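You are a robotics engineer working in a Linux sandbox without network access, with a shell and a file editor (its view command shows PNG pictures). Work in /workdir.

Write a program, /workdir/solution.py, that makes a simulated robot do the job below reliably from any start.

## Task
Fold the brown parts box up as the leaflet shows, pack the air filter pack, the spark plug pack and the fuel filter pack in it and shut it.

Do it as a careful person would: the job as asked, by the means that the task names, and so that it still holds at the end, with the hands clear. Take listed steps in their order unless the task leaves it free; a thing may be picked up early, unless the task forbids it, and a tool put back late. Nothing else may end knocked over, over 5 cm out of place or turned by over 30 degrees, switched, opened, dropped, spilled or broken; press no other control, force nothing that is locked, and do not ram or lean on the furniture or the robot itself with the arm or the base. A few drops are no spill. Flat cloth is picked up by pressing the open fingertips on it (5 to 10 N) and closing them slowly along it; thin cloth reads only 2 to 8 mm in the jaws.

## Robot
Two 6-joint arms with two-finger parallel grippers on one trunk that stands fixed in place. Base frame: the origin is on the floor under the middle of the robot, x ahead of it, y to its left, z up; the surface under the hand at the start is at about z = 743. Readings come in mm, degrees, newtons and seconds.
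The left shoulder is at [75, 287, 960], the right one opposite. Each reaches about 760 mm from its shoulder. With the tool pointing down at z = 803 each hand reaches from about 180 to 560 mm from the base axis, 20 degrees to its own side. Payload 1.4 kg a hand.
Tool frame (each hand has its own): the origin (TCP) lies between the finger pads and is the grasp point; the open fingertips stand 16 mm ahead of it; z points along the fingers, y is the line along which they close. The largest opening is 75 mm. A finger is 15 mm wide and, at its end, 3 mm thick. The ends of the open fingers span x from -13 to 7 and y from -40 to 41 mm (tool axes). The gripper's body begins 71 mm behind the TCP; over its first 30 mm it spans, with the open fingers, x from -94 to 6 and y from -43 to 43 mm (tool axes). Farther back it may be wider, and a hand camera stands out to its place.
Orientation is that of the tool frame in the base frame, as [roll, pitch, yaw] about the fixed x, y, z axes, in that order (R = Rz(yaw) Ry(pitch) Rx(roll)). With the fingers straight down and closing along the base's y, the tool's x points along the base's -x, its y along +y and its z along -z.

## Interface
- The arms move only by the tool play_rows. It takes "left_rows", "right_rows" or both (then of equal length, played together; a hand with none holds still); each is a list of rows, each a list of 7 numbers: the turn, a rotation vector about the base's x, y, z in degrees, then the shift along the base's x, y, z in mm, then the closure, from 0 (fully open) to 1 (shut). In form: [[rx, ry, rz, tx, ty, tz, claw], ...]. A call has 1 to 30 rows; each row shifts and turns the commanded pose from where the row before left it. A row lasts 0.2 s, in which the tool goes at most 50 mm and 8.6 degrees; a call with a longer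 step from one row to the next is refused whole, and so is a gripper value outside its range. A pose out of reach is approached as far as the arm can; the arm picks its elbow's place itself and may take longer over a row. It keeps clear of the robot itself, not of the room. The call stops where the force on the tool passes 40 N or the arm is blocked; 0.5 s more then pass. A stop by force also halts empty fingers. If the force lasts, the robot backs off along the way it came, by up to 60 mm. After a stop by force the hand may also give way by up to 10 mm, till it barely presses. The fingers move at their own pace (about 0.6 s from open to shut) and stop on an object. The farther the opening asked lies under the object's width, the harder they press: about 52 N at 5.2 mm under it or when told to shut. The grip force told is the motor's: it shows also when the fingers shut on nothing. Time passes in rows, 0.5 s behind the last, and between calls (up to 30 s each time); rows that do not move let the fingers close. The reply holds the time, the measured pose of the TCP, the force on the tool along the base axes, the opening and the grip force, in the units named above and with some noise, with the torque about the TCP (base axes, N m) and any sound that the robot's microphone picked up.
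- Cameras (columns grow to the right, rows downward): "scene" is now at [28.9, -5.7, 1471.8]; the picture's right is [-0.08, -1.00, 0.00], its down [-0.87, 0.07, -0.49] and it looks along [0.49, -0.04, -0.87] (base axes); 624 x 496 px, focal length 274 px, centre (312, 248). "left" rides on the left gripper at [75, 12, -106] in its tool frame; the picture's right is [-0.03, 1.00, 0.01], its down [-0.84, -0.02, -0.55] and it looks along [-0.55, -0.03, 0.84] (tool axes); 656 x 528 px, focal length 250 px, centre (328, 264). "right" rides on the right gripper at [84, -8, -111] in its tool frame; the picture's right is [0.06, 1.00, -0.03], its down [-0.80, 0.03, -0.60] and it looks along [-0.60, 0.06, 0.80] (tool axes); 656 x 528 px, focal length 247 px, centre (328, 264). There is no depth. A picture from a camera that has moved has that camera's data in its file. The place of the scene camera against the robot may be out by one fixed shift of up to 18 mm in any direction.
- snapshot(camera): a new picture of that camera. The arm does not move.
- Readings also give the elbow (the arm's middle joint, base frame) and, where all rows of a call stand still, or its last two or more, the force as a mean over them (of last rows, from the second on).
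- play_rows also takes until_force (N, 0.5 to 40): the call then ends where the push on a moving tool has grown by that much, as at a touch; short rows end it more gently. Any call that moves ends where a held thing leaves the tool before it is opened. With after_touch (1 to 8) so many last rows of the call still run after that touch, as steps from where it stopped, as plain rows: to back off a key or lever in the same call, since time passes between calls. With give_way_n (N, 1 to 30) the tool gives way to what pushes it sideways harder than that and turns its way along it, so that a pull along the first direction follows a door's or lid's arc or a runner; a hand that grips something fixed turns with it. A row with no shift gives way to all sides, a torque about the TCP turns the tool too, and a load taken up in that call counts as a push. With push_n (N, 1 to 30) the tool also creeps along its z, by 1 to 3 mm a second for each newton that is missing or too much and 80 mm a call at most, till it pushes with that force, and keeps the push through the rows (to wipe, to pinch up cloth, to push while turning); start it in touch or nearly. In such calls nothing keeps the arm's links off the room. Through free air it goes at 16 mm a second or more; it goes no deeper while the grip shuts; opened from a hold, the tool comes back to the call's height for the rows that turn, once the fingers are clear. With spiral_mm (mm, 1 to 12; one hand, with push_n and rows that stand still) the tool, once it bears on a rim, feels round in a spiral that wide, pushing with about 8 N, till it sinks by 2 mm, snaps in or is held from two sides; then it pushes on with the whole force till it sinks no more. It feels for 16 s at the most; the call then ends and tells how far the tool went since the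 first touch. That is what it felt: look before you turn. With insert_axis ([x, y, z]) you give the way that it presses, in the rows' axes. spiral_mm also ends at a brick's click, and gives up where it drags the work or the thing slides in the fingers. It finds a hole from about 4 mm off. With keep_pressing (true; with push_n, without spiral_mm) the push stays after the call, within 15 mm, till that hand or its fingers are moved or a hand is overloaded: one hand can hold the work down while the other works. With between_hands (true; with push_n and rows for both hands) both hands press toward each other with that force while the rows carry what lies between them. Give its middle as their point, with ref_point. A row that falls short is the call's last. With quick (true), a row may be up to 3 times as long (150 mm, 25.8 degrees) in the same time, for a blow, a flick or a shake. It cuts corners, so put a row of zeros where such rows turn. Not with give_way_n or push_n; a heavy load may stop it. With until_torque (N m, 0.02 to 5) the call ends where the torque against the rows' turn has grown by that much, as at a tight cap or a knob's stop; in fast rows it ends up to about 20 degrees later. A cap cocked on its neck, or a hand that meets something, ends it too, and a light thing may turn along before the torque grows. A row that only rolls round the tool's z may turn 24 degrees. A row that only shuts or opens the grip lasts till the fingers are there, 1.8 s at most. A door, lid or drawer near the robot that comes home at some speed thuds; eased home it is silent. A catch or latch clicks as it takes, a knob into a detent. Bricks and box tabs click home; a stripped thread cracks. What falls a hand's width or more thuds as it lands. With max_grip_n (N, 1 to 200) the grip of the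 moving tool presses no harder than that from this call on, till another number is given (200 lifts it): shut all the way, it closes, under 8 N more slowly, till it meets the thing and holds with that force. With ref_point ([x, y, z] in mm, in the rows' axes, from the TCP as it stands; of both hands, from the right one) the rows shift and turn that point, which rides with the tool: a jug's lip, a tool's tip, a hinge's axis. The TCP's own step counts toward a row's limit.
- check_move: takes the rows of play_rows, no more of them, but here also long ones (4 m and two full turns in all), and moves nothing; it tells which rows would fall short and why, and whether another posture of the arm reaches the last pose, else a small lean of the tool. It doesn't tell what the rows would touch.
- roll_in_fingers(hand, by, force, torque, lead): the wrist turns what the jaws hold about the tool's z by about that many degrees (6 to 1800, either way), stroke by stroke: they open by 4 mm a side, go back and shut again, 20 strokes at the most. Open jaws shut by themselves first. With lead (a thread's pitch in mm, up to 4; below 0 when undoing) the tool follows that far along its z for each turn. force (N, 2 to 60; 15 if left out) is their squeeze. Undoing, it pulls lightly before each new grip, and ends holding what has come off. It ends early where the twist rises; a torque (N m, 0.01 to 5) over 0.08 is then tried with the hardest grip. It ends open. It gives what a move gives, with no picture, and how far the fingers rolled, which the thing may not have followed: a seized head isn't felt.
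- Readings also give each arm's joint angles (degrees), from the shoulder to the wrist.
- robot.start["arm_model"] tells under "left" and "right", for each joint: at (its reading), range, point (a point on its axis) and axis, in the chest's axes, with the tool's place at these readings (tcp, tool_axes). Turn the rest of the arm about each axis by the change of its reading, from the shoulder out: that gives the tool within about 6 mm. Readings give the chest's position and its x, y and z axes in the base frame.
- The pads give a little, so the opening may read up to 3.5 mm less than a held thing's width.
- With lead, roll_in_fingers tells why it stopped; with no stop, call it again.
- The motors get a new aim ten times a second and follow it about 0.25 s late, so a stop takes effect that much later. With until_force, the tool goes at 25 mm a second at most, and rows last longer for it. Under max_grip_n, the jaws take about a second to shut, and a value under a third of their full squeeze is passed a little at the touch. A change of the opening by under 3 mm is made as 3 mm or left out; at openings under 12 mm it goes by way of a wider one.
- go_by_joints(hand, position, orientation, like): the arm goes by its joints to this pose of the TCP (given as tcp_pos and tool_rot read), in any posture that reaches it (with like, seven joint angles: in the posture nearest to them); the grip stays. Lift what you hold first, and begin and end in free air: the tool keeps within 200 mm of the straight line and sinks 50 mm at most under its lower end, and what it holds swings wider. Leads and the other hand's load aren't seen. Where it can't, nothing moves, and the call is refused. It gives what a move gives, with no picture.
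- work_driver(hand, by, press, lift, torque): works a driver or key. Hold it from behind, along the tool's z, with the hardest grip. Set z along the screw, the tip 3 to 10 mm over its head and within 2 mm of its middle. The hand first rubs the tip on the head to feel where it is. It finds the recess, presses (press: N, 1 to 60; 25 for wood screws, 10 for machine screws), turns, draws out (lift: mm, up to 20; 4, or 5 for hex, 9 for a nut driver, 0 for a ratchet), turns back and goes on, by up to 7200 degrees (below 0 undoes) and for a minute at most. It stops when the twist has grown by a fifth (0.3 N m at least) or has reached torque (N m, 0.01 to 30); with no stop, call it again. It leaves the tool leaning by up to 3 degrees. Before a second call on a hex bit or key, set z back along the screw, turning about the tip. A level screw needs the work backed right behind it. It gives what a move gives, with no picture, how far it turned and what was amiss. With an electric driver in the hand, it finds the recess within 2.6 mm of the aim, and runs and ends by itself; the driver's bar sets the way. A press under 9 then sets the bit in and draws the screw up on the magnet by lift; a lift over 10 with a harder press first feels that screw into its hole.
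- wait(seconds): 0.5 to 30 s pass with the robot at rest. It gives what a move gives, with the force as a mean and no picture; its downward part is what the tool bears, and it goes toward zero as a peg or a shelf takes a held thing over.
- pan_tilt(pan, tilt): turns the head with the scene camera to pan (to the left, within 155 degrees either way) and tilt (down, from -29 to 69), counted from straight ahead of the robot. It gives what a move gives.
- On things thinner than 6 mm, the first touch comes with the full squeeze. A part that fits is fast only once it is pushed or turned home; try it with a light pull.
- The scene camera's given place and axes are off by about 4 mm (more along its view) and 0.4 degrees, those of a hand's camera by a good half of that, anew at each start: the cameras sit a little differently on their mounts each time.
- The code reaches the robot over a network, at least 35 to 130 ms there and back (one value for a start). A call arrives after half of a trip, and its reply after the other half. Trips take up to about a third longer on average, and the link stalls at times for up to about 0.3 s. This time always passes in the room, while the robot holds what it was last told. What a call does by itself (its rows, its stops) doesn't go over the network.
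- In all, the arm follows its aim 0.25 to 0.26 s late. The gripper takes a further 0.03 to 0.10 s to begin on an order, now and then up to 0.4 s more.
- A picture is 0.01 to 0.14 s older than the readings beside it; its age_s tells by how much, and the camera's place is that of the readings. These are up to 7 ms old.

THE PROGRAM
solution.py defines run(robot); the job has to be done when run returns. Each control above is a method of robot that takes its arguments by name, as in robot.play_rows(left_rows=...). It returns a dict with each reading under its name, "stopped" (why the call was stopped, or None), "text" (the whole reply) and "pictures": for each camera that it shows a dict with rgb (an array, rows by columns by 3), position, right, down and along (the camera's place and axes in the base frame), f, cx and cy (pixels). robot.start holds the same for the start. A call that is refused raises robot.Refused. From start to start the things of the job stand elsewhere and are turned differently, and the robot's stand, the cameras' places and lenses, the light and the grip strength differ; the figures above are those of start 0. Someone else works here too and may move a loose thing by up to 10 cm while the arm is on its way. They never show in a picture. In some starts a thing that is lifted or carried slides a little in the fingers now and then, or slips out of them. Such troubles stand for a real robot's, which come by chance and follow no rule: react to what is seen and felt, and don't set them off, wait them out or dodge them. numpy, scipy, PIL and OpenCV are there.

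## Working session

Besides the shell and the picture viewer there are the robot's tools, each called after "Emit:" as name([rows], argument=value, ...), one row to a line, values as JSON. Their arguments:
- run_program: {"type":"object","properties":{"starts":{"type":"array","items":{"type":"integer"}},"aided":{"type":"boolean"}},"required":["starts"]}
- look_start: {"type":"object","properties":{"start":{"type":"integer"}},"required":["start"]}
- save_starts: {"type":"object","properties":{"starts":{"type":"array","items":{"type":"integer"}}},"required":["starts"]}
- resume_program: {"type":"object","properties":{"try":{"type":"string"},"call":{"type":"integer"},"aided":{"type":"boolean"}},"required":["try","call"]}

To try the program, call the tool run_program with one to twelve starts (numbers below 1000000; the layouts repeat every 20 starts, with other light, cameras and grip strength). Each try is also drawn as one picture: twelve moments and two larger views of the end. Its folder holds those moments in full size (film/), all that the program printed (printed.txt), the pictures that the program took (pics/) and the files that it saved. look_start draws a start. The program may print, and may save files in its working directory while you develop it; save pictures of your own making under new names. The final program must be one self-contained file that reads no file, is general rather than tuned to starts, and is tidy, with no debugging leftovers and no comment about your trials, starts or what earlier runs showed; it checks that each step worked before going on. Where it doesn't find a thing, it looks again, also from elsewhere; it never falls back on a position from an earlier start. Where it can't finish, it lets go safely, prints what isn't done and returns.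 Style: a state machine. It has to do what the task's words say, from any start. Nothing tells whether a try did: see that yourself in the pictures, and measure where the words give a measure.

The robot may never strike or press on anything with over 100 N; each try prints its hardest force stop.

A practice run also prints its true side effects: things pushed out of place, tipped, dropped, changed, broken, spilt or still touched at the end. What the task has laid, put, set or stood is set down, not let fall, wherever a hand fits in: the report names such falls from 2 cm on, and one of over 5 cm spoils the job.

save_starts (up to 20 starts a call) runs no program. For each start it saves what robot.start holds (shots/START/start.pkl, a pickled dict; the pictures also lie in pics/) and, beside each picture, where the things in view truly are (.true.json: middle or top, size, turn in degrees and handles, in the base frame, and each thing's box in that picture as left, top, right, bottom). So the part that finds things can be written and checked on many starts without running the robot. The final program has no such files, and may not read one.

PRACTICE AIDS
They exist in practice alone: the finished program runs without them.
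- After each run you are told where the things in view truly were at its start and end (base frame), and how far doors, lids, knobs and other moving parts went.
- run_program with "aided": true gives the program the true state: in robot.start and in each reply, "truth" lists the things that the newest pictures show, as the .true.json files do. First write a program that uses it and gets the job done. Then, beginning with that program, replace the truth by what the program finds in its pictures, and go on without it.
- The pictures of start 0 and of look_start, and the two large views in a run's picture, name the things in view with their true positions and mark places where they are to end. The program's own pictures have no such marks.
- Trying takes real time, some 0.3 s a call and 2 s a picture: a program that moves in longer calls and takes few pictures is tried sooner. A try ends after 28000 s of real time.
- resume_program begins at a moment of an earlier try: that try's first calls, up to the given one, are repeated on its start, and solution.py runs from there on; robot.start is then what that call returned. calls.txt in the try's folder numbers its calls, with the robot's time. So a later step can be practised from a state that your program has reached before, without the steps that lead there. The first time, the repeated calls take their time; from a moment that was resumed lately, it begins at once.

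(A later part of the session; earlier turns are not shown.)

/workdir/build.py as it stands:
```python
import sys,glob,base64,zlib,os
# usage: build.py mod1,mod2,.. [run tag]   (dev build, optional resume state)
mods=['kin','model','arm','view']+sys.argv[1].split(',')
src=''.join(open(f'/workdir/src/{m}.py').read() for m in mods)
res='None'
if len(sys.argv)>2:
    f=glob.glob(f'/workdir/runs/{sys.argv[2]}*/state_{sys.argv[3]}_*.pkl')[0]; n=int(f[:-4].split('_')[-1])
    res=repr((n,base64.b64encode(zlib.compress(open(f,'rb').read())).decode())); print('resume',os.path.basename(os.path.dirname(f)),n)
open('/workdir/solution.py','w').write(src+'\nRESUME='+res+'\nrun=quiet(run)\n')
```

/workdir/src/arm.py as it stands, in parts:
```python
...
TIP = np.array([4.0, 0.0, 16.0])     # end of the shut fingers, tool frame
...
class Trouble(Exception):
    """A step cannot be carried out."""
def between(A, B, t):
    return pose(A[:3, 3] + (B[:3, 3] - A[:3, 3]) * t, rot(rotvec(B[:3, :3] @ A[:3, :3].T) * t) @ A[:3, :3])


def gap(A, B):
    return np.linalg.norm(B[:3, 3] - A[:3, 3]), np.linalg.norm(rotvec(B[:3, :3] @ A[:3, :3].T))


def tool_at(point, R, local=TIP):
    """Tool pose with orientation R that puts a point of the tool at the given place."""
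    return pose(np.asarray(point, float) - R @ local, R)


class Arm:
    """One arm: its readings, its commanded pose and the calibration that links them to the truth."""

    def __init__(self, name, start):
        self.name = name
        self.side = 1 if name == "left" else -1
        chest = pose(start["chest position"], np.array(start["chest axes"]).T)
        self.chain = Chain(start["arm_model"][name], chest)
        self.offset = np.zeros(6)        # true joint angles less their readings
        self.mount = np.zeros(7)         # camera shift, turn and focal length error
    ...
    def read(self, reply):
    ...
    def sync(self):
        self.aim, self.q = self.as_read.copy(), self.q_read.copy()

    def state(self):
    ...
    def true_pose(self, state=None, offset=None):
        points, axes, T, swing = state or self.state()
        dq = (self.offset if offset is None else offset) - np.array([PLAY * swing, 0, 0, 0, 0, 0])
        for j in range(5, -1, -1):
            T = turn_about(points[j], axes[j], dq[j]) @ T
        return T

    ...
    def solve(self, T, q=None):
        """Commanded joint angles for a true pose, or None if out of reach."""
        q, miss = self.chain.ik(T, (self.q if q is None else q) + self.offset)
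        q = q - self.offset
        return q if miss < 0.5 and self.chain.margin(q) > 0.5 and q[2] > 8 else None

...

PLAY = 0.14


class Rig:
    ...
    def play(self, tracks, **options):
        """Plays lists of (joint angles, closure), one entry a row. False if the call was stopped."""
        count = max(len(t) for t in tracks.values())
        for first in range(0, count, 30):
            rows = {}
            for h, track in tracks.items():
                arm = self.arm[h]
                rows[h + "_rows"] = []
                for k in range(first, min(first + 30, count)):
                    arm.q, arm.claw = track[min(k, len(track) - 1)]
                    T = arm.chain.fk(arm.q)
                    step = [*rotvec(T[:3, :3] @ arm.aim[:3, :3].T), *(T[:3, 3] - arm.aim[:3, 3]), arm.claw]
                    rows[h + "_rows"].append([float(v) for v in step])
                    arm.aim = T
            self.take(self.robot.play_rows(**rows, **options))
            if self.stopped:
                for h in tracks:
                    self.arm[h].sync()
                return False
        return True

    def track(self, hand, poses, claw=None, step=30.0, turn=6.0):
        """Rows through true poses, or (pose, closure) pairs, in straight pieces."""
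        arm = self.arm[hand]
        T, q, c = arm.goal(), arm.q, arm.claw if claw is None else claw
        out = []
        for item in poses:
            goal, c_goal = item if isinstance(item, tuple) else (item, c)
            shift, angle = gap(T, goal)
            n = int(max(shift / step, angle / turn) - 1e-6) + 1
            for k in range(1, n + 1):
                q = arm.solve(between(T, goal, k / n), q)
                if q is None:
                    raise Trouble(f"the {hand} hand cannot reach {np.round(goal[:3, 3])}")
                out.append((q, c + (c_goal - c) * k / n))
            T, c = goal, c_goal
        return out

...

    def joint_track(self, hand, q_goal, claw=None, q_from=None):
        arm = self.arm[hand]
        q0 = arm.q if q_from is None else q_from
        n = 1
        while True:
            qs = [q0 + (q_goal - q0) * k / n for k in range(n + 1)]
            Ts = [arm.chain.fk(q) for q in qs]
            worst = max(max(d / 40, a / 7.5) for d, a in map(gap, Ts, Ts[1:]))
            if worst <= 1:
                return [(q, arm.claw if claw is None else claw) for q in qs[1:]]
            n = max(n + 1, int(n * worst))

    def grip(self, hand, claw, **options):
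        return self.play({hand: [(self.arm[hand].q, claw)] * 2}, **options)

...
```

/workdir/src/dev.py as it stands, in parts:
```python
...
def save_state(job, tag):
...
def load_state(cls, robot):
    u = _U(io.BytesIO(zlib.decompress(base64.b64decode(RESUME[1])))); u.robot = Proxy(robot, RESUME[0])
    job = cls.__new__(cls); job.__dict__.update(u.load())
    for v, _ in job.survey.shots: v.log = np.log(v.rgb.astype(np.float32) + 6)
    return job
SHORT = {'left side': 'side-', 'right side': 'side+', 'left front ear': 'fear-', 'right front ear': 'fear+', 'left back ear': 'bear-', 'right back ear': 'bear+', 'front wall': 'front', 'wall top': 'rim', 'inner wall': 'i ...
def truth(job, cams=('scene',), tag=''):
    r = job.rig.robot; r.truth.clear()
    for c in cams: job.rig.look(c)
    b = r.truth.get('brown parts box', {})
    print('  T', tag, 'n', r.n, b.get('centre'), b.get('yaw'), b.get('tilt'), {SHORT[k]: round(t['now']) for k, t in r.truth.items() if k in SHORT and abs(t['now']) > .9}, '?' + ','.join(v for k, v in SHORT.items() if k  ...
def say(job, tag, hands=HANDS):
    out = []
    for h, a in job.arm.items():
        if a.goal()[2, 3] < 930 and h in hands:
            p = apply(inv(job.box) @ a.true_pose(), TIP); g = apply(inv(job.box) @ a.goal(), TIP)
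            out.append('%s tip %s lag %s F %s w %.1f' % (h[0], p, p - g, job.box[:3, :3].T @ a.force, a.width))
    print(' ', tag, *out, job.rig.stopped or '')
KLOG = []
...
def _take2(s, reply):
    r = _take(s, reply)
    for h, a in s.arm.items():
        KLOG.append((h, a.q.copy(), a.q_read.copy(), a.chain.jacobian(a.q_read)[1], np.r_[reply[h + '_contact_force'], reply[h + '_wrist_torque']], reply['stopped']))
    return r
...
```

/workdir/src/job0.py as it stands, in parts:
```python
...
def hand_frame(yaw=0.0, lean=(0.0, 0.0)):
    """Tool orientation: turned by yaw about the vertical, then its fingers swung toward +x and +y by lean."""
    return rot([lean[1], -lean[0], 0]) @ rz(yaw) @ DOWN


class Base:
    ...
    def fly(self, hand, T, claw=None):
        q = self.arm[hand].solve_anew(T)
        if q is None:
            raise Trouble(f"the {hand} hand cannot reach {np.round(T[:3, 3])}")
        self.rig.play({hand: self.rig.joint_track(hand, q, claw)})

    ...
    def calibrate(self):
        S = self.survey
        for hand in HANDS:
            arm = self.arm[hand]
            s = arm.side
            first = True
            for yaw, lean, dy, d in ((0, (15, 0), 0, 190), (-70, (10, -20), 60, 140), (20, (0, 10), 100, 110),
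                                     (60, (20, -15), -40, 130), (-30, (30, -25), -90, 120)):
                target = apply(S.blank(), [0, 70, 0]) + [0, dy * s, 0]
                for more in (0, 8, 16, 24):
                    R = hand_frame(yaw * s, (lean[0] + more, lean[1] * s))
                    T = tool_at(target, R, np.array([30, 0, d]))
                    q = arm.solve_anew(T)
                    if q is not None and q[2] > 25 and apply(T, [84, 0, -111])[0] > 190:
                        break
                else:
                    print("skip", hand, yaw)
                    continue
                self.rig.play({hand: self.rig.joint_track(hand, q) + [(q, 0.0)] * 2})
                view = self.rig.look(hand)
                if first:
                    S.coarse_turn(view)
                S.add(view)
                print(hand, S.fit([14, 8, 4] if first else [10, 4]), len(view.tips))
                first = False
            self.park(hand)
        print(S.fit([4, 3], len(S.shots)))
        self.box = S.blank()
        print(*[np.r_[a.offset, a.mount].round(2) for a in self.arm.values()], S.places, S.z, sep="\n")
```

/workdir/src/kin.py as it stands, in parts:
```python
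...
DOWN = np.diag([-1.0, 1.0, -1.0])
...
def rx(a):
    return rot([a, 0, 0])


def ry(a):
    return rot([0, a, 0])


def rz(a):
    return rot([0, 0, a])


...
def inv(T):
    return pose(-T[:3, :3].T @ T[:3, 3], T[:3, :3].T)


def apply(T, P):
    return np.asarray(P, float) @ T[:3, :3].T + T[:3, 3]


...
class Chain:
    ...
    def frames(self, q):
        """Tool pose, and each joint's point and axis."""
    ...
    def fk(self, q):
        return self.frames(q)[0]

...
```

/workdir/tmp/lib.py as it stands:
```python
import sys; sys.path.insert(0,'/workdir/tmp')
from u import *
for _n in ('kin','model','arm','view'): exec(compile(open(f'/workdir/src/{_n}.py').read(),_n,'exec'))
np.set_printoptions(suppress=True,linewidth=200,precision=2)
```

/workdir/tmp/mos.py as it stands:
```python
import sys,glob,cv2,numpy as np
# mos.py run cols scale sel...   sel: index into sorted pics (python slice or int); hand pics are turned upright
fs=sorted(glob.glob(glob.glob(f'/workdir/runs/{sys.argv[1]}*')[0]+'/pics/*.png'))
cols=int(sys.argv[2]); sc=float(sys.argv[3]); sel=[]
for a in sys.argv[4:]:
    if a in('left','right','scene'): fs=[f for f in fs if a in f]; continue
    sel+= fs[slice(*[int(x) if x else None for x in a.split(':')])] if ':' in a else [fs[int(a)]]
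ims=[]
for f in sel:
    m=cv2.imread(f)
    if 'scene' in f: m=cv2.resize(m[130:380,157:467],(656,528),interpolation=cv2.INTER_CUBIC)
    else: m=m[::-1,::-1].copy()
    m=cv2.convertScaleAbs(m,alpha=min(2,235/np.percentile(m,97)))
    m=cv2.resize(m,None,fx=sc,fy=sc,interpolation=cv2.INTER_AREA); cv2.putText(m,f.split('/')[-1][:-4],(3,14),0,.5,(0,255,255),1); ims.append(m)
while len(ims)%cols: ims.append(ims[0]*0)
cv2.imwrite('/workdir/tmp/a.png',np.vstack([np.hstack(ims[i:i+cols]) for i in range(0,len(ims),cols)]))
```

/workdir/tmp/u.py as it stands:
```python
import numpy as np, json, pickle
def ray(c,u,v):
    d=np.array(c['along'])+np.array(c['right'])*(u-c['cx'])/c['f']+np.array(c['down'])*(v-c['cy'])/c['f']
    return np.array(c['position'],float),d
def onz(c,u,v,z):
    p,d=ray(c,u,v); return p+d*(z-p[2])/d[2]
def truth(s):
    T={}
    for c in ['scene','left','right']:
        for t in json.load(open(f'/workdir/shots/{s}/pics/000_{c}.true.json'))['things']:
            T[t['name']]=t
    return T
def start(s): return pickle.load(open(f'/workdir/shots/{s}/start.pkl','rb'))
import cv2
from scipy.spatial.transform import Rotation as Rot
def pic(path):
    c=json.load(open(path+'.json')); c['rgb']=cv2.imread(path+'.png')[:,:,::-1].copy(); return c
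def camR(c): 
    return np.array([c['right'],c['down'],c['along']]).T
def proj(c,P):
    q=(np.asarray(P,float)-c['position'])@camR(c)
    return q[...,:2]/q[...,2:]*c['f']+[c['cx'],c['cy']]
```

```bash
cd /workdir; python3 - <<'EOF'
s=open('src/arm.py').read()
s=s.replace('''        self.aim, self.q = self.as_read.copy(), self.q_read.copy()
''','''        self.aim, self.q, self.push = self.as_read.copy(), self.q_read.copy(), np.zeros(3)

    def wind_up(self, q, push):
        """How far to command the soft joints past q so that the fingertips push with this force."""
        if not np.any(push):
            return np.zeros(6)
        T, points, axes = self.chain.frames(q)
        torque = np.cross(axes, apply(T, TIP) - points) @ push / 1000
        return np.degrees(torque / STIFFNESS)
''')
s=s.replace("PLAY = 0.14\n","PLAY = 0.14\nSTIFFNESS = np.array([80.0, 75.0, 80.0, 25.0, 11.0, 10.0])\n")
s=s.replace('''                    arm.q, arm.claw = track[min(k, len(track) - 1)]
                    T = arm.chain.fk(arm.q)
''','''                    arm.q, arm.claw, arm.push = track[min(k, len(track) - 1)]
                    T = arm.chain.fk(arm.q + arm.wind_up(arm.q, arm.push))
''')
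a=s.index("    def track("); b=s.index("    def joint_track(")
s=s[:a]+'''    def track(self, hand, points, step=30.0, turn=6.0):
        """Rows through way points, in straight pieces."""
        arm = self.arm[hand]
        T, q, c, F = arm.goal(), arm.q, arm.claw, arm.push
        out = []
        for w in points:
            goal = T if w.T is None else w.T
            c1 = c if w.claw is None else w.claw
            F1 = np.zeros(3) if w.push is None else np.asarray(w.push, float)
            shift, angle = gap(T, goal)
            n = max(int(max(shift / (w.step or step), angle / turn, np.linalg.norm(F1 - F) / 4) - 1e-6) + 1, w.rows)
            for k in range(1, n + 1):
                q = arm.solve(between(T, goal, k / n), q)
                if q is None:
                    raise Trouble(f"the {hand} hand cannot reach {np.round(goal[:3, 3])}")
                out.append((q, c + (c1 - c) * k / n, F + (F1 - F) * k / n))
            T, c, F = goal, c1, F1
        return out

    def move(self, hand, points, step=30.0, turn=6.0, **options):
        return self.play({hand: self.track(hand, points, step, turn)}, **options)

'''+s[b:]
s=s.replace("return [(q, arm.claw if claw is None else claw) for q in qs[1:]]","return [(q, arm.claw if claw is None else claw, np.zeros(3)) for q in qs[1:]]")
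s=s.replace("[(self.arm[hand].q, claw)] * 2","[(self.arm[hand].q, claw, self.arm[hand].push)] * 2")
s=s.replace('''class Arm:
''','''class Way:
    """A way point: true tool pose, closure, and the force that the fingertips are to exert there."""

    def __init__(self, T=None, claw=None, push=None, step=None, rows=1):
        self.T, self.claw, self.push, self.step, self.rows = T, claw, push, step, rows


class Arm:
''')
open('src/arm.py','w').write(s)
s=open('src/job0.py').read()
s=s.replace("[(q, 0.0)] * 2","[(q, 0.0, np.zeros(3))] * 2")
open('src/job0.py','w').write(s)
s=open('src/dev.py').read()
s=s.replace("    return job\n","    for a in job.arm.values(): a.__dict__.setdefault('push', np.zeros(3))\n    return job\n")
open('src/dev.py','w').write(s)
EOF
cat > src/exp.py <<'EOF'
def run(robot):
    job=load_state(Base,robot)
    rig=job.rig; B=job.box
    def P(x,y,z): return apply(B,[x,y,z])
    def V(x,y,z): return B[:3,:3]@[x,y,z]
    yaw=job.survey.places[-1][2]
    RL=rz(yaw)@rx(-35)@rz(-90)@DOWN
    job.fly('left',tool_at(P(-20,50,60),RL),1)
    rig.move('left',[Way(tool_at(P(-20,50,1.5),RL)),Way(push=[0,0,-20])]); say(job,'press')
    R=rz(yaw)@ry(8)@rx(30)@rz(90)@DOWN
    F=np.array([4,-37.5,16.])
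    job.fly('right',tool_at(P(165,-30,60),R,F),0)
    def go(pts,tag,step=8,F=F,claw=None):
        rig.move('right',[Way(tool_at(P(x,-30,z),R,F),claw,V(fx,0,fz)) for x,z,fx,fz in pts],step=step)
        a=job.arm['right']; print(tag,apply(inv(B)@a.true_pose(),F),B[:3,:3].T@a.force,apply(inv(B)@job.arm['left'].true_pose(),TIP))
    go([(165,-1,0,0),(165,-1,0,-2)],'down')
    go([(153,-1,0,-2),(153,-1,-3,-1)],'in')
    go([(153,-1,-8,-1)],'in')
    for fz in (1,3,5,7):
        go([(153,-1,-8,fz)],'up%d'%fz); truth(job,('left',))
    for x,z in ((153,8),(150,15),(143,25)):
        go([(x,z,-8,5)],'up'); truth(job,('left',))
    save_state(job,'end')
EOF
python3 build.py job0,dev,exp 004 cal
```

```text
resume 004_start7 17
```

Emit:
resume_program(try="004_start7", call=17, aided=true)

```text
start 7: the program ran to its end; ended at 53 s after 20 calls; force stops 0; side effects: kit box is still touched; picture: runs/008_start7/film.png
truly, at the start (base frame, mm): brown parts box middle [307.0, 6.0, 748.0], turned 5.0 degrees; air filter pack middle [408.0, 338.0, 758.0], turned 141.0 degrees; brown parts box inside top [307.0, 7.0, 749.0], turned 5.0 degrees; spark plug pack middle [227.0, -332.0, 758.0], turned -26.0 degrees; fuel filter pack middle [366.0, -322.0, 758.0], turned 13.0 degrees; brown parts box inner wall middle [323.0, -161.0, 748.0], turned to -0.0 degrees (shut 90.0, open 0.0); brown parts box wall top middle [320.0, -132.0, 748.0], turned to -0.0 degrees (shut 90.0, open 0.0); brown parts box front wall middle [317.0, -102.0, 748.0], turned to -0.0 degrees (shut 90.0, open 0.0); brown parts box right front ear middle [440.0, -90.0, 748.0], turned to -0.0 degrees (shut 90.0, open 0.0); brown parts box back wall middle [298.0, 113.0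, 748.0], turned to -0.0 degrees (shut 90.0, open 0.0); brown parts box left front ear middle [195.0, -113.0, 748.0], turned to -0.0 degrees (shut 90.0, open 0.0); brown parts box left back ear middle [175.0, 102.0, 748.0], turned to 0.0 degrees (shut 90.0, open 0.0); brown parts box left side middle [185.0, -6.0, 748.0], turned to 0.0 degrees (shut 90.0, open 0.0); brown parts box lid middle [288.0, 216.0, 748.0], turned to 0.0 degrees (shut 90.0, open 0.0); brown parts box left lid wing middle [176.0, 209.0, 748.0], turned to 0.0 degrees (shut 90.0, open 0.0); brown parts box right side middle [430.0, 17.0, 748.0], turned to 0.0 degrees (shut 90.0, open 0.0)
truly, at the end (base frame, mm): brown parts box middle [308.0, 5.0, 748.0], turned 5.0 degrees; air filter pack middle [408.0, 338.0, 758.0], turned 141.0 degrees; brown parts box inside top [307.0, 7.0, 749.0], turned 5.0 degrees; spark plug pack middle [227.0, -332.0, 758.0], turned -26.0 degrees; fuel filter pack middle [366.0, -322.0, 758.0], turned 13.0 degrees; brown parts box back wall middle [298.0, 113.0, 748.0], turned to 0.0 degrees (shut 90.0, open 0.0); brown parts box right side middle [430.0, 16.0, 748.0], turned to 0.0 degrees (shut 90.0, open 0.0); brown parts box right front ear middle [440.0, -91.0, 748.0], turned to -0.0 degrees (shut 90.0, open 0.0); brown parts box left back ear middle [175.0, 101.0, 748.0], turned to 0.0 degrees (shut 90.0, open 0.0); brown parts box left side middle [185.0, -6.0, 748.0], turned to 0.0 degrees (shut 90.0, open 0.0); brown parts box front wall middle [317.0, -103.0, 748.0], turned to -0.0 degrees (shut 90.0, open 0.0); brown parts box wall top middle [320.0, -133.0, 748.0], turned to -0.0 degrees (shut 90.0, open 0.0); brown parts box right back ear middle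 [421.0, 123.0, 748.0], turned to 0.0 degrees (shut 90.0, open 0.0); brown parts box lid middle [289.0, 215.0, 748.0], turned to -0.0 degrees (shut 90.0, open 0.0); brown parts box inner wall middle [323.0, -162.0, 748.0], turned to -0.0 degrees (shut 90.0, open 0.0); brown parts box left lid wing middle [176.0, 209.0, 748.0], turned to 0.0 degrees (shut 90.0, open 0.0)
truly, parts that move: brown parts box inner wall turns from 90 (shut) to 0 (open) degrees: -0 at the start, -0 to -0 on the way, -0 at the end; brown parts box wall top turns from 90 (shut) to 0 (open) degrees: -0 at the start, -0 to -0 on the way, -0 at the end; brown parts box front wall turns from 90 (shut) to 0 (open) degrees: -0 at the start, -0 to -0 on the way, -0 at the end; brown parts box right front ear turns from 90 (shut) to 0 (open) degrees: -0 at the start, -0 to -0 on the way, -0 at the end; brown parts box back wall turns from 90 (shut) to 0 (open) degrees: -0 at the start, -0 to -0 on the way, 0 at the end; brown parts box left front ear turns from 90 (shut) to 0 (open) degrees: -0 at the start, -0 to -0 on the way, -0 at the end; brown parts box left back ear turns from 90 (shut) to 0 (open) degrees: 0 at the start, 0 to 0 on the way, 0 at the end; brown parts box left side turns from 90 (shut) to 0 (open) degrees: 0 at the start, 0 to 0 on the way, 0 at the end
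```

```bash
cd /workdir; sed 's/ *$//' runs/008*/printed.txt
```

```text
  press l tip [-22.2  55.8  -0.1] lag [-2.2  5.8 -1.6] F [-1.6  4.8 25.2] w 0.0
down [165.8 -30.7  -0.8] [ 1.4 -0.6  2.4] [-21.8  55.6  -0.1]
in [160.4 -30.3  -1. ] [ 2.6 -0.7  2.9] [-22.1  55.6  -0. ]
in [156.4 -30.   -1.6] [ 0.6 -1.8  1.2] [-22.1  55.5   0. ]
up1 [151.2 -28.5  -1.3] [ 1.7 -2.3  3.1] [-22.1  55.4   0. ]
  T  n 25 [308.0, 5.0, 748.0] 5.0 0 {} ?flap,wing+
up3 [151.2 -28.2  -0.8] [ 3.6 -0.8  0.2] [-22.1  55.4   0. ]
  T  n 27 [308.0, 5.0, 748.0] 5.0 0 {} ?flap,wing+
up5 [151.2 -28.2  -0.7] [ 2.6 -1.8 -2.4] [-22.2  55.4   0. ]
  T  n 29 [308.0, 5.0, 748.0] 5.0 0 {} ?flap,wing+
up7 [151.3 -27.8   3.3] [ 1.7 -1.8 -1.6] [-22.1  55.5   0. ]
  T  n 31 [308.0, 5.0, 748.0] 5.0 0 {'side+': 4} ?flap,wing+
up [150.8 -27.8   6.8] [ 1.7 -1.8 -2.1] [-22.1  55.4   0. ]
  T  n 33 [308.0, 5.0, 748.0] 5.0 0 {'side+': 8} ?flap,wing+
up [121.3 -19.5  13.5] [ 1.2  0.9 -0.9] [-22.1  55.2   0. ]
  T  n 35 [308.0, 5.0, 748.0] 5.0 0 {} ?flap,wing+
up [110.2 -21.   23.8] [ 1.6  0.5 -1.3] [-22.1  55.2   0. ]
  T  n 37 [308.0, 5.0, 748.0] 5.0 0 {} ?flap,wing+
== saved end call 37 t 53.2
```

```bash
cd /workdir; python3 - <<'EOF'
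s=open('src/arm.py').read()
s=s.replace('''        self.aim, self.q, self.push = self.as_read.copy(), self.q_read.copy(), np.zeros(3)''','''        self.aim, self.q, self.push = self.as_read.copy(), self.q_read.copy(), np.zeros(6)''')
s=s.replace("torque = np.cross(axes, apply(T, TIP) - points) @ push / 1000","torque = (np.cross(axes, T[:3, 3] - points) @ push[:3] + axes @ push[3:]) / 1000")
s=s.replace("F1 = np.zeros(3) if w.push is None else np.asarray(w.push, float)","F1 = np.zeros(6) if w.push is None else np.r_[w.push, np.cross(goal[:3, :3] @ w.at, w.push)]")
s=s.replace("np.linalg.norm(F1 - F) / 4","np.linalg.norm((F1 - F)[:3]) / 5")
s=s.replace("claw, np.zeros(3)) for q","claw, np.zeros(6)) for q")
s=s.replace('''push=None, step=None, rows=1):
        self.T, self.claw, self.push, self.step, self.rows = T, claw, push, step, rows''','''push=None, at=TIP, step=None, rows=1):
        self.T, self.claw, self.push, self.at, self.step, self.rows = T, claw, push, at, step, rows''')
s=s.replace("25.0, 11.0, 10.0","15.0, 10.0, 10.0")
open('src/arm.py','w').write(s)
EOF
sed -i 's/(q, 0.0, np.zeros(3))/(q, 0.0, np.zeros(6))/' src/job0.py; sed -i "s/setdefault('push', np.zeros(3))/setdefault('push', np.zeros(6))/; s/KLOG.append((h, a.q.copy()/KLOG.append((h, a.q + a.wind_up(a.q, a.push)/" src/dev.py
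cat > src/exp.py <<'EOF'
def run(robot):
    job=load_state(Base,robot)
    rig=job.rig; B=job.box
    def P(x,y,z): return apply(B,[x,y,z])
    def V(x,y,z): return B[:3,:3]@[x,y,z]
    yaw=job.survey.places[-1][2]
    # stiffness
    for R,p in ((hand_frame(-40,(10,-10)),[430,400,0]),(hand_frame(30,(-10,25)),[300,440,0]),(hand_frame(-90,(0,-35)),[290,400,0])):
        p=np.array(p,float); p[2]=B[2,3]-1.4
        if p[0]>400: p[1]=440
        job.fly('left',tool_at(p+[0,0,60],R),1)
        rig.move('left',[Way(tool_at(p,R))])
        for f in ((0,0),(6,0),(0,6),(-6,0),(0,-6),(0,0)):
            rig.move('left',[Way(push=[*f,-22]),Way(push=[*f,-22],rows=3)]); KLOG[-2]=KLOG[-2][:5]+('use',)
            print(f,apply(job.arm['left'].true_pose(),TIP)-p,job.arm['left'].force)
        rig.move('left',[Way(),Way(tool_at(p+[0,0,90],R))])
    pickle.dump(KLOG,open('k.pkl','wb'))
    job.fly('left',tool_at(P(60,130,70),rz(yaw)@rx(-20)@rz(-90)@DOWN),0)
    def R(t): return rz(yaw)@ry(t)@rx(30)@rz(90)@DOWN
    def inner(w): return np.array([4,w/2+1.5,16.])
    def W(t,w,f,share=0,x=78,z=1.4,**k): return Way(tool_at(P(x,-20,z),R(-t),inner(w)),1-w/75,[0,0,-f],inner(w)-[0,share*w,0],**k)
    def tell(tag):
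        a=job.arm['right']; T=inv(B)@a.true_pose(); w=a.width
        print(tag,'in',apply(T,inner(w)),'out',apply(T,inner(w)*[1,-1,1]),B[:3,:3].T@a.force,w,rig.robot.wait(seconds=.5)['right_grip_force'])
    print(apply(inv(B)@W(10,75,0).T,inner(75)*[1,-1,1]))
    job.fly('right',W(0,75,0,z=50).T,0)
    rig.move('right',[W(-2,75,0),W(-2,75,18,.2)]); tell('press')
    rig.move('right',[W(-2,68,18,.2,rows=3)]); tell('close')
    for t,w in ((4,64),(10,61),(18,58),(25,52),(25,40),(25,30)):
        rig.move('right',[W(t,w,18,0,rows=4)]); tell('tilt %d'%t); truth(job,('left',))
    rig.move('right',[W(25,75,18,0,rows=6)]); tell('open'); truth(job,('left',))
    save_state(job,'end')
EOF
python3 build.py job0,dev,exp 004 cal
```

```text
resume 004_start7 17
```

Emit:
resume_program(try="004_start7", call=17, aided=true)

```text
start 7: the program ran to its end; ended at 65 s after 18 calls; force stops 0; side effects: none; picture: runs/009_start7/film.png
truly, at the start (base frame, mm): brown parts box middle [307.0, 6.0, 748.0], turned 5.0 degrees; air filter pack middle [408.0, 338.0, 758.0], turned 141.0 degrees; brown parts box inside top [307.0, 7.0, 749.0], turned 5.0 degrees; spark plug pack middle [227.0, -332.0, 758.0], turned -26.0 degrees; fuel filter pack middle [366.0, -322.0, 758.0], turned 13.0 degrees; brown parts box inner wall middle [323.0, -161.0, 748.0], turned to -0.0 degrees (shut 90.0, open 0.0); brown parts box wall top middle [320.0, -132.0, 748.0], turned to -0.0 degrees (shut 90.0, open 0.0); brown parts box front wall middle [317.0, -102.0, 748.0], turned to -0.0 degrees (shut 90.0, open 0.0); brown parts box right front ear middle [440.0, -90.0, 748.0], turned to -0.0 degrees (shut 90.0, open 0.0); brown parts box back wall middle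 [298.0, 113.0, 748.0], turned to -0.0 degrees (shut 90.0, open 0.0); brown parts box left front ear middle [195.0, -113.0, 748.0], turned to -0.0 degrees (shut 90.0, open 0.0); brown parts box left back ear middle [175.0, 102.0, 748.0], turned to 0.0 degrees (shut 90.0, open 0.0); brown parts box left side middle [185.0, -6.0, 748.0], turned to 0.0 degrees (shut 90.0, open 0.0); brown parts box lid middle [288.0, 216.0, 748.0], turned to 0.0 degrees (shut 90.0, open 0.0); brown parts box left lid wing middle [176.0, 209.0, 748.0], turned to 0.0 degrees (shut 90.0, open 0.0); brown parts box right side middle [430.0, 17.0, 748.0], turned to 0.0 degrees (shut 90.0, open 0.0)
truly, at the end (base frame, mm): brown parts box middle [307.0, 6.0, 748.0], turned 5.0 degrees; air filter pack middle [408.0, 338.0, 758.0], turned 141.0 degrees; brown parts box inside top [307.0, 7.0, 749.0], turned 5.0 degrees; spark plug pack middle [227.0, -332.0, 758.0], turned -26.0 degrees; fuel filter pack middle [366.0, -322.0, 758.0], turned 13.0 degrees; brown parts box lid flap middle [279.0, 314.0, 748.0], turned to 0.0 degrees (shut 90.0, open 0.0); brown parts box lid middle [288.0, 216.0, 748.0], turned to 0.0 degrees (shut 90.0, open 0.0); brown parts box right lid wing middle [400.0, 230.0, 748.0], turned to 0.0 degrees (shut 90.0, open 0.0); brown parts box left lid wing middle [176.0, 209.0, 748.0], turned to 0.0 degrees (shut 90.0, open 0.0); brown parts box back wall middle [298.0, 113.0, 748.0], turned to -0.0 degrees (shut 90.0, open 0.0); brown parts box inner wall middle [323.0, -161.0, 748.0], turned to -0.0 degrees (shut 90.0, open 0.0); brown parts box right back ear middle [420.0, 124.0, 748.0], turned to 0.0 degrees (shut 90.0, open 0.0); brown parts box wall top middle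 [320.0, -132.0, 748.0], turned to -0.0 degrees (shut 90.0, open 0.0); brown parts box left back ear middle [175.0, 102.0, 748.0], turned to 0.0 degrees (shut 90.0, open 0.0); brown parts box left front ear middle [195.0, -113.0, 748.0], turned to -0.0 degrees (shut 90.0, open 0.0); brown parts box front wall middle [317.0, -102.0, 748.0], turned to -0.0 degrees (shut 90.0, open 0.0)
truly, parts that move: brown parts box inner wall turns from 90 (shut) to 0 (open) degrees: -0 at the start, -0 to -0 on the way, -0 at the end; brown parts box wall top turns from 90 (shut) to 0 (open) degrees: -0 at the start, -0 to -0 on the way, -0 at the end; brown parts box front wall turns from 90 (shut) to 0 (open) degrees: -0 at the start, -0 to -0 on the way, -0 at the end; brown parts box right front ear turns from 90 (shut) to 0 (open) degrees: -0 at the start, -0 to -0 on the way, -0 at the end; brown parts box back wall turns from 90 (shut) to 0 (open) degrees: -0 at the start, -0 to -0 on the way, -0 at the end; brown parts box left front ear turns from 90 (shut) to 0 (open) degrees: -0 at the start, -0 to -0 on the way, -0 at the end; brown parts box left back ear turns from 90 (shut) to 0 (open) degrees: 0 at the start, 0 to 0 on the way, 0 at the end; brown parts box left side turns from 90 (shut) to 0 (open) degrees: 0 at the start, 0 to 0 on the way, 0 at the end
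```

```bash
cd /workdir; sed 's/ *$//' runs/009*/printed.txt; cat > tmp/k.py <<'EOF'
from lib import *
K=[k for k in pickle.load(open('runs/009_start7/k.pkl','rb')) if k[5]=='use']
D=np.array([k[2]-k[1] for k in K]); Tq=np.array([(k[3][:3].T*180/np.pi/1000)@k[4][:3]+k[3][3:].T@k[4][3:] for k in K])
print('K Nm/rad',(Tq*D).sum(0)/(D*D).sum(0)*180/np.pi,(Tq*Tq).sum(0)/(D*Tq).sum(0)*180/np.pi)
for d,t in zip(D[::2],Tq[::2]): print(d,t)
EOF
python3 tmp/k.py
```

```text
(0, 0) [-3.8  0.3 -2.2] [-1.5 -0.8 21.4]
(6, 0) [-2.2  0.5 -1.9] [-6.3  0.1 19.4]
(0, 6) [-4.2  2.9 -2.1] [ 0.6 -5.9 21.4]
(-6, 0) [-9.7 -0.1 -3.5] [ 2.7 -0.9 23.5]
(0, -6) [-5.2 -2.3 -2.9] [-1.9  5.8 23. ]
(0, 0) [-3.8 -0.7 -2.2] [ 0.3 -0.4 22.9]
(0, 0) [ 0.8 -1.1 -1. ] [-1.   1.7 19.8]
(6, 0) [ 2.3 -0.7 -1.2] [-5.1  1.6 18.6]
(0, 6) [ 0.8  0.4 -0.5] [ 1.1 -4.3 19.1]
(-6, 0) [-3.6 -1.7 -1.4] [ 5.6  1.3 22.6]
(0, -6) [ 0.8 -2.2 -1.5] [ 0.6  5.5 23.1]
(0, 0) [ 1.1 -1.3 -0.9] [ 0.2  0.  20. ]
Traceback (most recent call last):
  File "solution.py", line 755, in g
    try: f(robot)
         ~^^^^^^^
  File "solution.py", line 769, in run
    job.fly('left',tool_at(p+[0,0,60],R),1)
    ~~~~~~~^^^^^^^^^^^^^^^^^^^^^^^^^^^^^^^^
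  File "solution.py", line 649, in fly
    raise Trouble(f"the {hand} hand cannot reach {np.round(T[:3, 3])}")
<run_path>.Trouble: the left hand cannot reach [290. 406. 824.]
Traceback (most recent call last):
  File "/workdir/tmp/k.py", line 2, in <module>
    K=[k for k in pickle.load(open('runs/009_start7/k.pkl','rb')) if k[5]=='use']
                              ~~~~^^^^^^^^^^^^^^^^^^^^^^^^^^^^^^
FileNotFoundError: [Errno 2] No such file or directory: 'runs/009_start7/k.pkl'
```

```bash
cd /workdir; python3 - <<'EOF'
s=open('src/exp.py').read()
a=s.index("    # stiffness"); b=s.index("    job.fly('left',tool_at(P(60,130")
open('src/exp.py','w').write(s[:a]+s[b:])
EOF
sed -i 's/15.0, 10.0, 10.0/13.0, 10.0, 10.0/' src/arm.py
python3 build.py job0,dev,exp 004 cal
```

```text
resume 004_start7 17
```

Emit:
resume_program(try="004_start7", call=17, aided=true)

```text
start 7: the program ran to its end; ended at 65 s after 27 calls; force stops 0; side effects: kit box is still touched; picture: runs/010_start7/film.png
truly, at the start (base frame, mm): brown parts box middle [307.0, 6.0, 748.0], turned 5.0 degrees; air filter pack middle [408.0, 338.0, 758.0], turned 141.0 degrees; brown parts box inside top [307.0, 7.0, 749.0], turned 5.0 degrees; spark plug pack middle [227.0, -332.0, 758.0], turned -26.0 degrees; fuel filter pack middle [366.0, -322.0, 758.0], turned 13.0 degrees; brown parts box inner wall middle [323.0, -161.0, 748.0], turned to -0.0 degrees (shut 90.0, open 0.0); brown parts box wall top middle [320.0, -132.0, 748.0], turned to -0.0 degrees (shut 90.0, open 0.0); brown parts box front wall middle [317.0, -102.0, 748.0], turned to -0.0 degrees (shut 90.0, open 0.0); brown parts box right front ear middle [440.0, -90.0, 748.0], turned to -0.0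 degrees (shut 90.0, open 0.0); brown parts box back wall middle [298.0, 113.0, 748.0], turned to -0.0 degrees (shut 90.0, open 0.0); brown parts box left front ear middle [195.0, -113.0, 748.0], turned to -0.0 degrees (shut 90.0, open 0.0); brown parts box left back ear middle [175.0, 102.0, 748.0], turned to 0.0 degrees (shut 90.0, open 0.0); brown parts box left side middle [185.0, -6.0, 748.0], turned to 0.0 degrees (shut 90.0, open 0.0); brown parts box lid middle [288.0, 216.0, 748.0], turned to 0.0 degrees (shut 90.0, open 0.0); brown parts box left lid wing middle [176.0, 209.0, 748.0], turned to 0.0 degrees (shut 90.0, open 0.0); brown parts box right side middle [430.0, 17.0, 748.0], turned to 0.0 degrees (shut 90.0, open 0.0)
truly, at the end (base frame, mm): brown parts box middle [309.0, 6.0, 748.0], turned 5.0 degrees; air filter pack middle [408.0, 338.0, 758.0], turned 141.0 degrees; brown parts box inside top [309.0, 7.0, 749.0], turned 5.0 degrees; spark plug pack middle [227.0, -332.0, 758.0], turned -26.0 degrees; fuel filter pack middle [366.0, -322.0, 758.0], turned 13.0 degrees; brown parts box right side middle [432.0, 17.0, 748.0], turned to 0.0 degrees (shut 90.0, open 0.0); brown parts box right front ear middle [442.0, -90.0, 748.0], turned to 0.3 degrees (shut 90.0, open 0.0); brown parts box back wall middle [299.0, 113.0, 748.0], turned to 0.0 degrees (shut 90.0, open 0.0); brown parts box right back ear middle [422.0, 124.0, 748.0], turned to 0.0 degrees (shut 90.0, open 0.0); brown parts box lid middle [289.0, 216.0, 748.0], turned to -0.0 degrees (shut 90.0, open 0.0); brown parts box right lid wing middle [401.0, 230.0, 748.0], turned to 0.0 degrees (shut 90.0, open 0.0); brown parts box front wall middle [319.0, -102.0, 748.0], turned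 to 0.0 degrees (shut 90.0, open 0.0); brown parts box wall top middle [322.0, -132.0, 748.0], turned to -0.0 degrees (shut 90.0, open 0.0); brown parts box inner wall middle [325.0, -161.0, 748.0], turned to -0.0 degrees (shut 90.0, open 0.0); brown parts box left back ear middle [177.0, 101.0, 748.0], turned to 0.0 degrees (shut 90.0, open 0.0); brown parts box lid flap middle [280.0, 314.0, 748.0], turned to 0.0 degrees (shut 90.0, open 0.0)
truly, parts that move: brown parts box inner wall turns from 90 (shut) to 0 (open) degrees: -0 at the start, -0 to -0 on the way, -0 at the end; brown parts box wall top turns from 90 (shut) to 0 (open) degrees: -0 at the start, -0 to -0 on the way, -0 at the end; brown parts box front wall turns from 90 (shut) to 0 (open) degrees: -0 at the start, -0 to -0 on the way, 0 at the end; brown parts box right front ear turns from 90 (shut) to 0 (open) degrees: -0 at the start, -0 to 0.3 on the way, 0.3 at the end; brown parts box back wall turns from 90 (shut) to 0 (open) degrees: -0 at the start, -0 to 0.1 on the way, 0 at the end; brown parts box left front ear turns from 90 (shut) to 0 (open) degrees: -0 at the start, -0 to -0 on the way, -0 at the end; brown parts box left back ear turns from 90 (shut) to 0 (open) degrees: 0 at the start, 0 to 0 on the way, 0 at the end; brown parts box left side turns from 90 (shut) to 0 (open) degrees: 0 at the start, 0 to 0 on the way, 0 at the end
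```

```bash
cd /workdir; sed 's/ *$//' runs/010*/printed.txt;  python3 tmp/mos.py 010 3 .6 -6:
```

```text
[154.8 -20.   14.9]
press in [ 76.6 -25.9   0.9] out [154.  -25.1  -1.1] [-7.5 -2.6 19.4] 74.4 0.0
close in [ 80.4 -25.7   0. ] out [152.7 -25.1  -0.7] [-1.9 -1.9 18.9] 69.3 5.2
tilt 4 in [ 80.3 -24.    0. ] out [146.4 -24.2   4.5] [ 0.9 -0.8 19.9] 63.3 0.0
  T  n 26 [307.0, 6.0, 748.0] 5.0 0 {} ?side-,fear-,wing-
tilt 10 in [ 80.1 -24.3  -0.6] out [142.2 -24.8  10. ] [-0.4 -0.5 19. ] 60.0 0.0
  T  n 29 [308.0, 6.0, 748.0] 5.0 0 {} ?side-,fear-
tilt 18 in [ 79.9 -24.8  -1. ] out [136.5 -25.4  16.9] [-0.9 -1.7 20.2] 56.4 0.0
  T  n 32 [308.0, 6.0, 748.0] 5.0 0 {} ?side-,fear-
tilt 25 in [ 79.  -25.2  -1.6] out [129.9 -26.3  21.2] [-2.4 -2.4 21.1] 52.8 0.1
  T  n 35 [308.0, 6.0, 748.0] 5.0 0 {} ?side-,fear-
tilt 25 in [ 79.6 -25.4  -1.8] out [118.2 -25.9  16.2] [-2.8 -1.2 19.9] 39.6 0.2
  T  n 38 [309.0, 6.0, 748.0] 5.0 0 {} ?side-,fear-
tilt 25 in [ 80.1 -25.6  -2. ] out [110.  -26.   11.9] [-2.1 -2.2 20.1] 30.0 0.1
  T  n 41 [309.0, 6.0, 748.0] 5.0 0 {} ?side-,fear-
open in [ 79.9 -24.8  -1.8] out [149.4 -25.1  32.2] [-2.  -1.4 18.1] 74.4 0.0
  T  n 44 [309.0, 6.0, 748.0] 5.0 0 {} ?side-,fear-,wing-
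== saved end call 44 t 64.5
```

View /workdir/tmp/a.png

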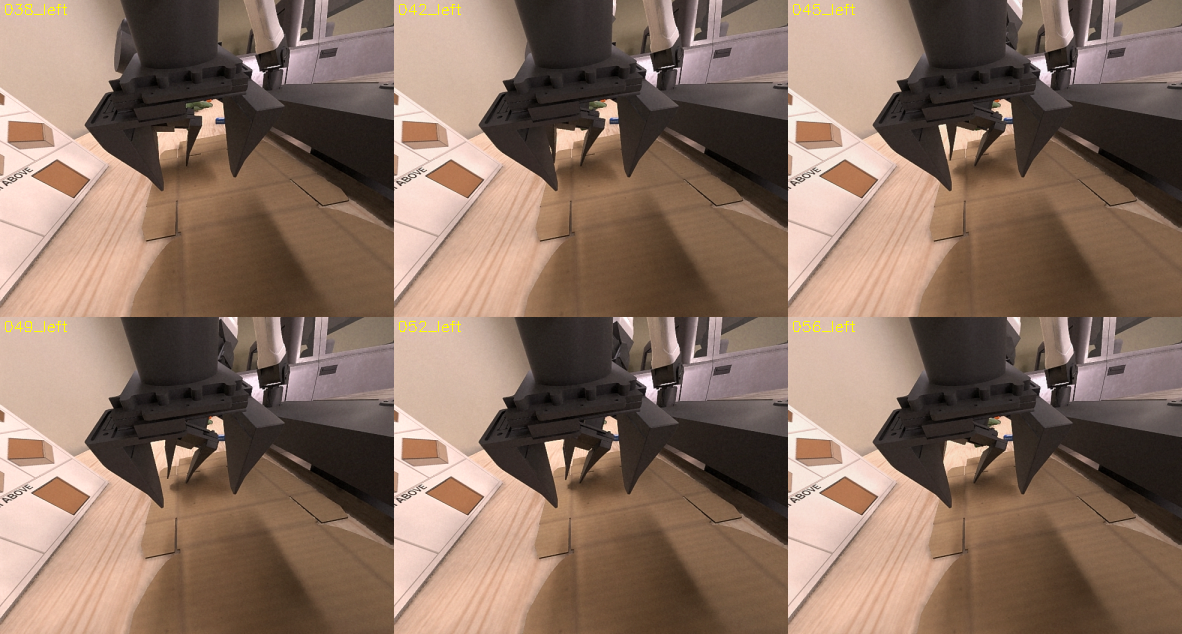

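```bash
cd /workdir; python3 - <<'EOF'
s=open('src/exp.py').read()
a=s.index("    rig.move('right',[W(-2,75,0)"); 
s=s[:a]+'''    for sq in (8,14,20):
        rig.move('right',[W(-2,75,0,z=15),W(-2,75,0),W(-2,75,25,.2)],max_grip_n=sq); tell('press')
        def Wc(*a,**k):
            w=W(*a,**k); w.claw=.5; return w
        rig.move('right',[Wc(-2,69,25,.2),Wc(-2,69,25,.2,rows=5)]); tell('close')
        for t,w in ((0,69),(3,69),(7,69),(12,68),(20,66)):
            rig.move('right',[Wc(t,w,25,0,rows=4)]); tell('tilt %d'%t); truth(job,('left',))
            if job.arm['right'].width<50: break
        rig.move('right',[W(t,75,18,0,rows=6)]); tell('open'); truth(job,('left',))
        rig.move('right',[W(t,75,0,0),W(t,75,0,0,z=40)])
        if rig.robot.truth['right side']['now']>5: break
    save_state(job,'end')
'''
open('src/exp.py','w').write(s)
EOF
python3 build.py job0,dev,exp 004 cal
```

```text
resume 004_start7 17
```

Emit:
resume_program(try="004_start7", call=17, aided=true)

```text
start 7: the program ran to its end; ended at 84 s after 38 calls; force stops 0; side effects: none; picture: runs/011_start7/film.png
truly, at the start (base frame, mm): brown parts box middle [307.0, 6.0, 748.0], turned 5.0 degrees; air filter pack middle [408.0, 338.0, 758.0], turned 141.0 degrees; brown parts box inside top [307.0, 7.0, 749.0], turned 5.0 degrees; spark plug pack middle [227.0, -332.0, 758.0], turned -26.0 degrees; fuel filter pack middle [366.0, -322.0, 758.0], turned 13.0 degrees; brown parts box inner wall middle [323.0, -161.0, 748.0], turned to -0.0 degrees (shut 90.0, open 0.0); brown parts box wall top middle [320.0, -132.0, 748.0], turned to -0.0 degrees (shut 90.0, open 0.0); brown parts box front wall middle [317.0, -102.0, 748.0], turned to -0.0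 degrees (shut 90.0, open 0.0); brown parts box right front ear middle [440.0, -90.0, 748.0], turned to -0.0 degrees (shut 90.0, open 0.0); brown parts box back wall middle [298.0, 113.0, 748.0], turned to -0.0 degrees (shut 90.0, open 0.0); brown parts box left front ear middle [195.0, -113.0, 748.0], turned to -0.0 degrees (shut 90.0, open 0.0); brown parts box left back ear middle [175.0, 102.0, 748.0], turned to 0.0 degrees (shut 90.0, open 0.0); brown parts box left side middle [185.0, -6.0, 748.0], turned to 0.0 degrees (shut 90.0, open 0.0); brown parts box lid middle [288.0, 216.0, 748.0], turned to 0.0 degrees (shut 90.0, open 0.0); brown parts box left lid wing middle [176.0, 209.0, 748.0], turned to 0.0 degrees (shut 90.0, open 0.0); brown parts box right side middle [430.0, 17.0, 748.0], turned to 0.0 degrees (shut 90.0, open 0.0)
truly, at the end (base frame, mm): brown parts box middle [307.0, 6.0, 748.0], turned 5.0 degrees; air filter pack middle [408.0, 338.0, 758.0], turned 141.0 degrees; brown parts box inside top [307.0, 8.0, 749.0], turned 5.0 degrees; spark plug pack middle [227.0, -332.0, 758.0], turned -26.0 degrees; fuel filter pack middle [366.0, -322.0, 758.0], turned 13.0 degrees; brown parts box right side middle [430.0, 17.0, 748.0], turned to 0.0 degrees (shut 90.0, open 0.0); brown parts box right front ear middle [440.0, -90.0, 748.0], turned to 0.6 degrees (shut 90.0, open 0.0); brown parts box back wall middle [298.0, 114.0, 748.0], turned to -0.0 degrees (shut 90.0, open 0.0); brown parts box right back ear middle [420.0, 124.0, 748.0], turned to 0.1 degrees (shut 90.0, open 0.0); brown parts box right lid wing middle [400.0, 230.0, 748.0], turned to 0.0 degrees (shut 90.0, open 0.0); brown parts box lid middle [288.0, 217.0, 748.0],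 turned to 0.0 degrees (shut 90.0, open 0.0); brown parts box front wall middle [317.0, -102.0, 748.0], turned to 0.0 degrees (shut 90.0, open 0.0); brown parts box wall top middle [320.0, -131.0, 748.0], turned to -0.0 degrees (shut 90.0, open 0.0); brown parts box inner wall middle [322.0, -161.0, 748.0], turned to -0.0 degrees (shut 90.0, open 0.0); brown parts box lid flap middle [279.0, 315.0, 748.0], turned to 0.0 degrees (shut 90.0, open 0.0); brown parts box left back ear middle [175.0, 102.0, 748.0], turned to 0.0 degrees (shut 90.0, open 0.0)
truly, parts that move: brown parts box inner wall turns from 90 (shut) to 0 (open) degrees: -0 at the start, -0 to -0 on the way, -0 at the end; brown parts box wall top turns from 90 (shut) to 0 (open) degrees: -0 at the start, -0 to -0 on the way, -0 at the end; brown parts box front wall turns from 90 (shut) to 0 (open) degrees: -0 at the start, -0 to -0 on the way, 0 at the end; brown parts box right front ear turns from 90 (shut) to 0 (open) degrees: -0 at the start, -0 to 0.6 on the way, 0.6 at the end; brown parts box back wall turns from 90 (shut) to 0 (open) degrees: -0 at the start, -0 to -0 on the way, -0 at the end; brown parts box left front ear turns from 90 (shut) to 0 (open) degrees: -0 at the start, -0 to -0 on the way, -0 at the end; brown parts box left back ear turns from 90 (shut) to 0 (open) degrees: 0 at the start, 0 to 0 on the way, 0 at the end; brown parts box left side turns from 90 (shut) to 0 (open) degrees: 0 at the start, 0 to 0 on the way, 0 at the end
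```

```bash
cd /workdir; sed 's/ *$//' runs/011*/printed.txt
```

```text
[154.8 -20.   14.9]
press in [ 76.4 -27.1  -1.6] out [153.7 -25.7  -3.2] [-8.9 -1.4 27.1] 74.4 0.0
close in [ 78.  -27.3  -1.8] out [150.3 -26.1  -2.9] [-2.5 -0.9 26.1] 69.3 7.2
tilt 0 in [ 81.  -24.8  -0.8] out [140.1 -24.1  -0.9] [-3.2 -2.  27.7] 56.1 5.1
  T  n 26 [308.0, 6.0, 748.0] 5.0 0 {} ?side-,fear-,wing-
tilt 3 in [ 81.7 -27.   -1.9] out [125.8 -27.   -1.5] [-1.1 -1.4 26.9] 41.1 2.2
  T  n 29 [308.0, 6.0, 748.0] 5.0 0 {} ?side-,fear-,wing-
open in [ 81.6 -23.2  -0.3] out [158.8 -23.2   5. ] [-1.6 -1.8 19. ] 74.4 0.2
  T  n 32 [309.0, 6.0, 748.0] 5.0 0 {} ?side-,fear-,wing-
press in [ 75.4 -23.6  -0.4] out [152.5 -21.7  -1.7] [-6.6 -0.4 27.2] 74.1 0.1
close in [ 84.6 -22.7  -1. ] out [144.6 -21.7  -1.7] [-2.5 -0.8 26.6] 57.0 8.1
tilt 0 in [ 92.7 -23.3  -1.9] out [134.7 -22.8  -1.7] [-1.1 -1.2 26.2] 39.0 0.5
  T  n 40 [309.0, 6.0, 748.0] 5.0 0 {} ?side-,fear-,wing-
open in [ 93.6 -21.1   0. ] out [171.4 -20.9   5.1] [ 0.5  0.9 16.1] 75.0 0.0
  T  n 43 [309.0, 6.0, 748.0] 5.0 0 {} ?side-,fear-,wing-
press in [ 76.4 -26.4  -1.5] out [153.8 -25.2  -3. ] [-8.1 -1.5 27.6] 74.4 0.0
close in [ 82.1 -26.1  -2.1] out [145.9 -25.3  -2.9] [-2.7 -1.1 26.3] 60.9 7.6
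tilt 0 in [ 93.2 -24.6  -1.5] out [134.  -24.3  -1.4] [-3.1 -0.5 26.6] 37.8 2.4
  T  n 51 [308.0, 6.0, 748.0] 5.0 0 {} ?side-,fear-,wing-
open in [ 91.2 -20.6   0. ] out [168.8 -20.3   4.8] [-0.9 -0.8 17.6] 74.7 0.1
  T  n 54 [308.0, 6.0, 748.0] 5.0 0 {} ?side-,fear-,wing-
== saved end call 55 t 84.2
```

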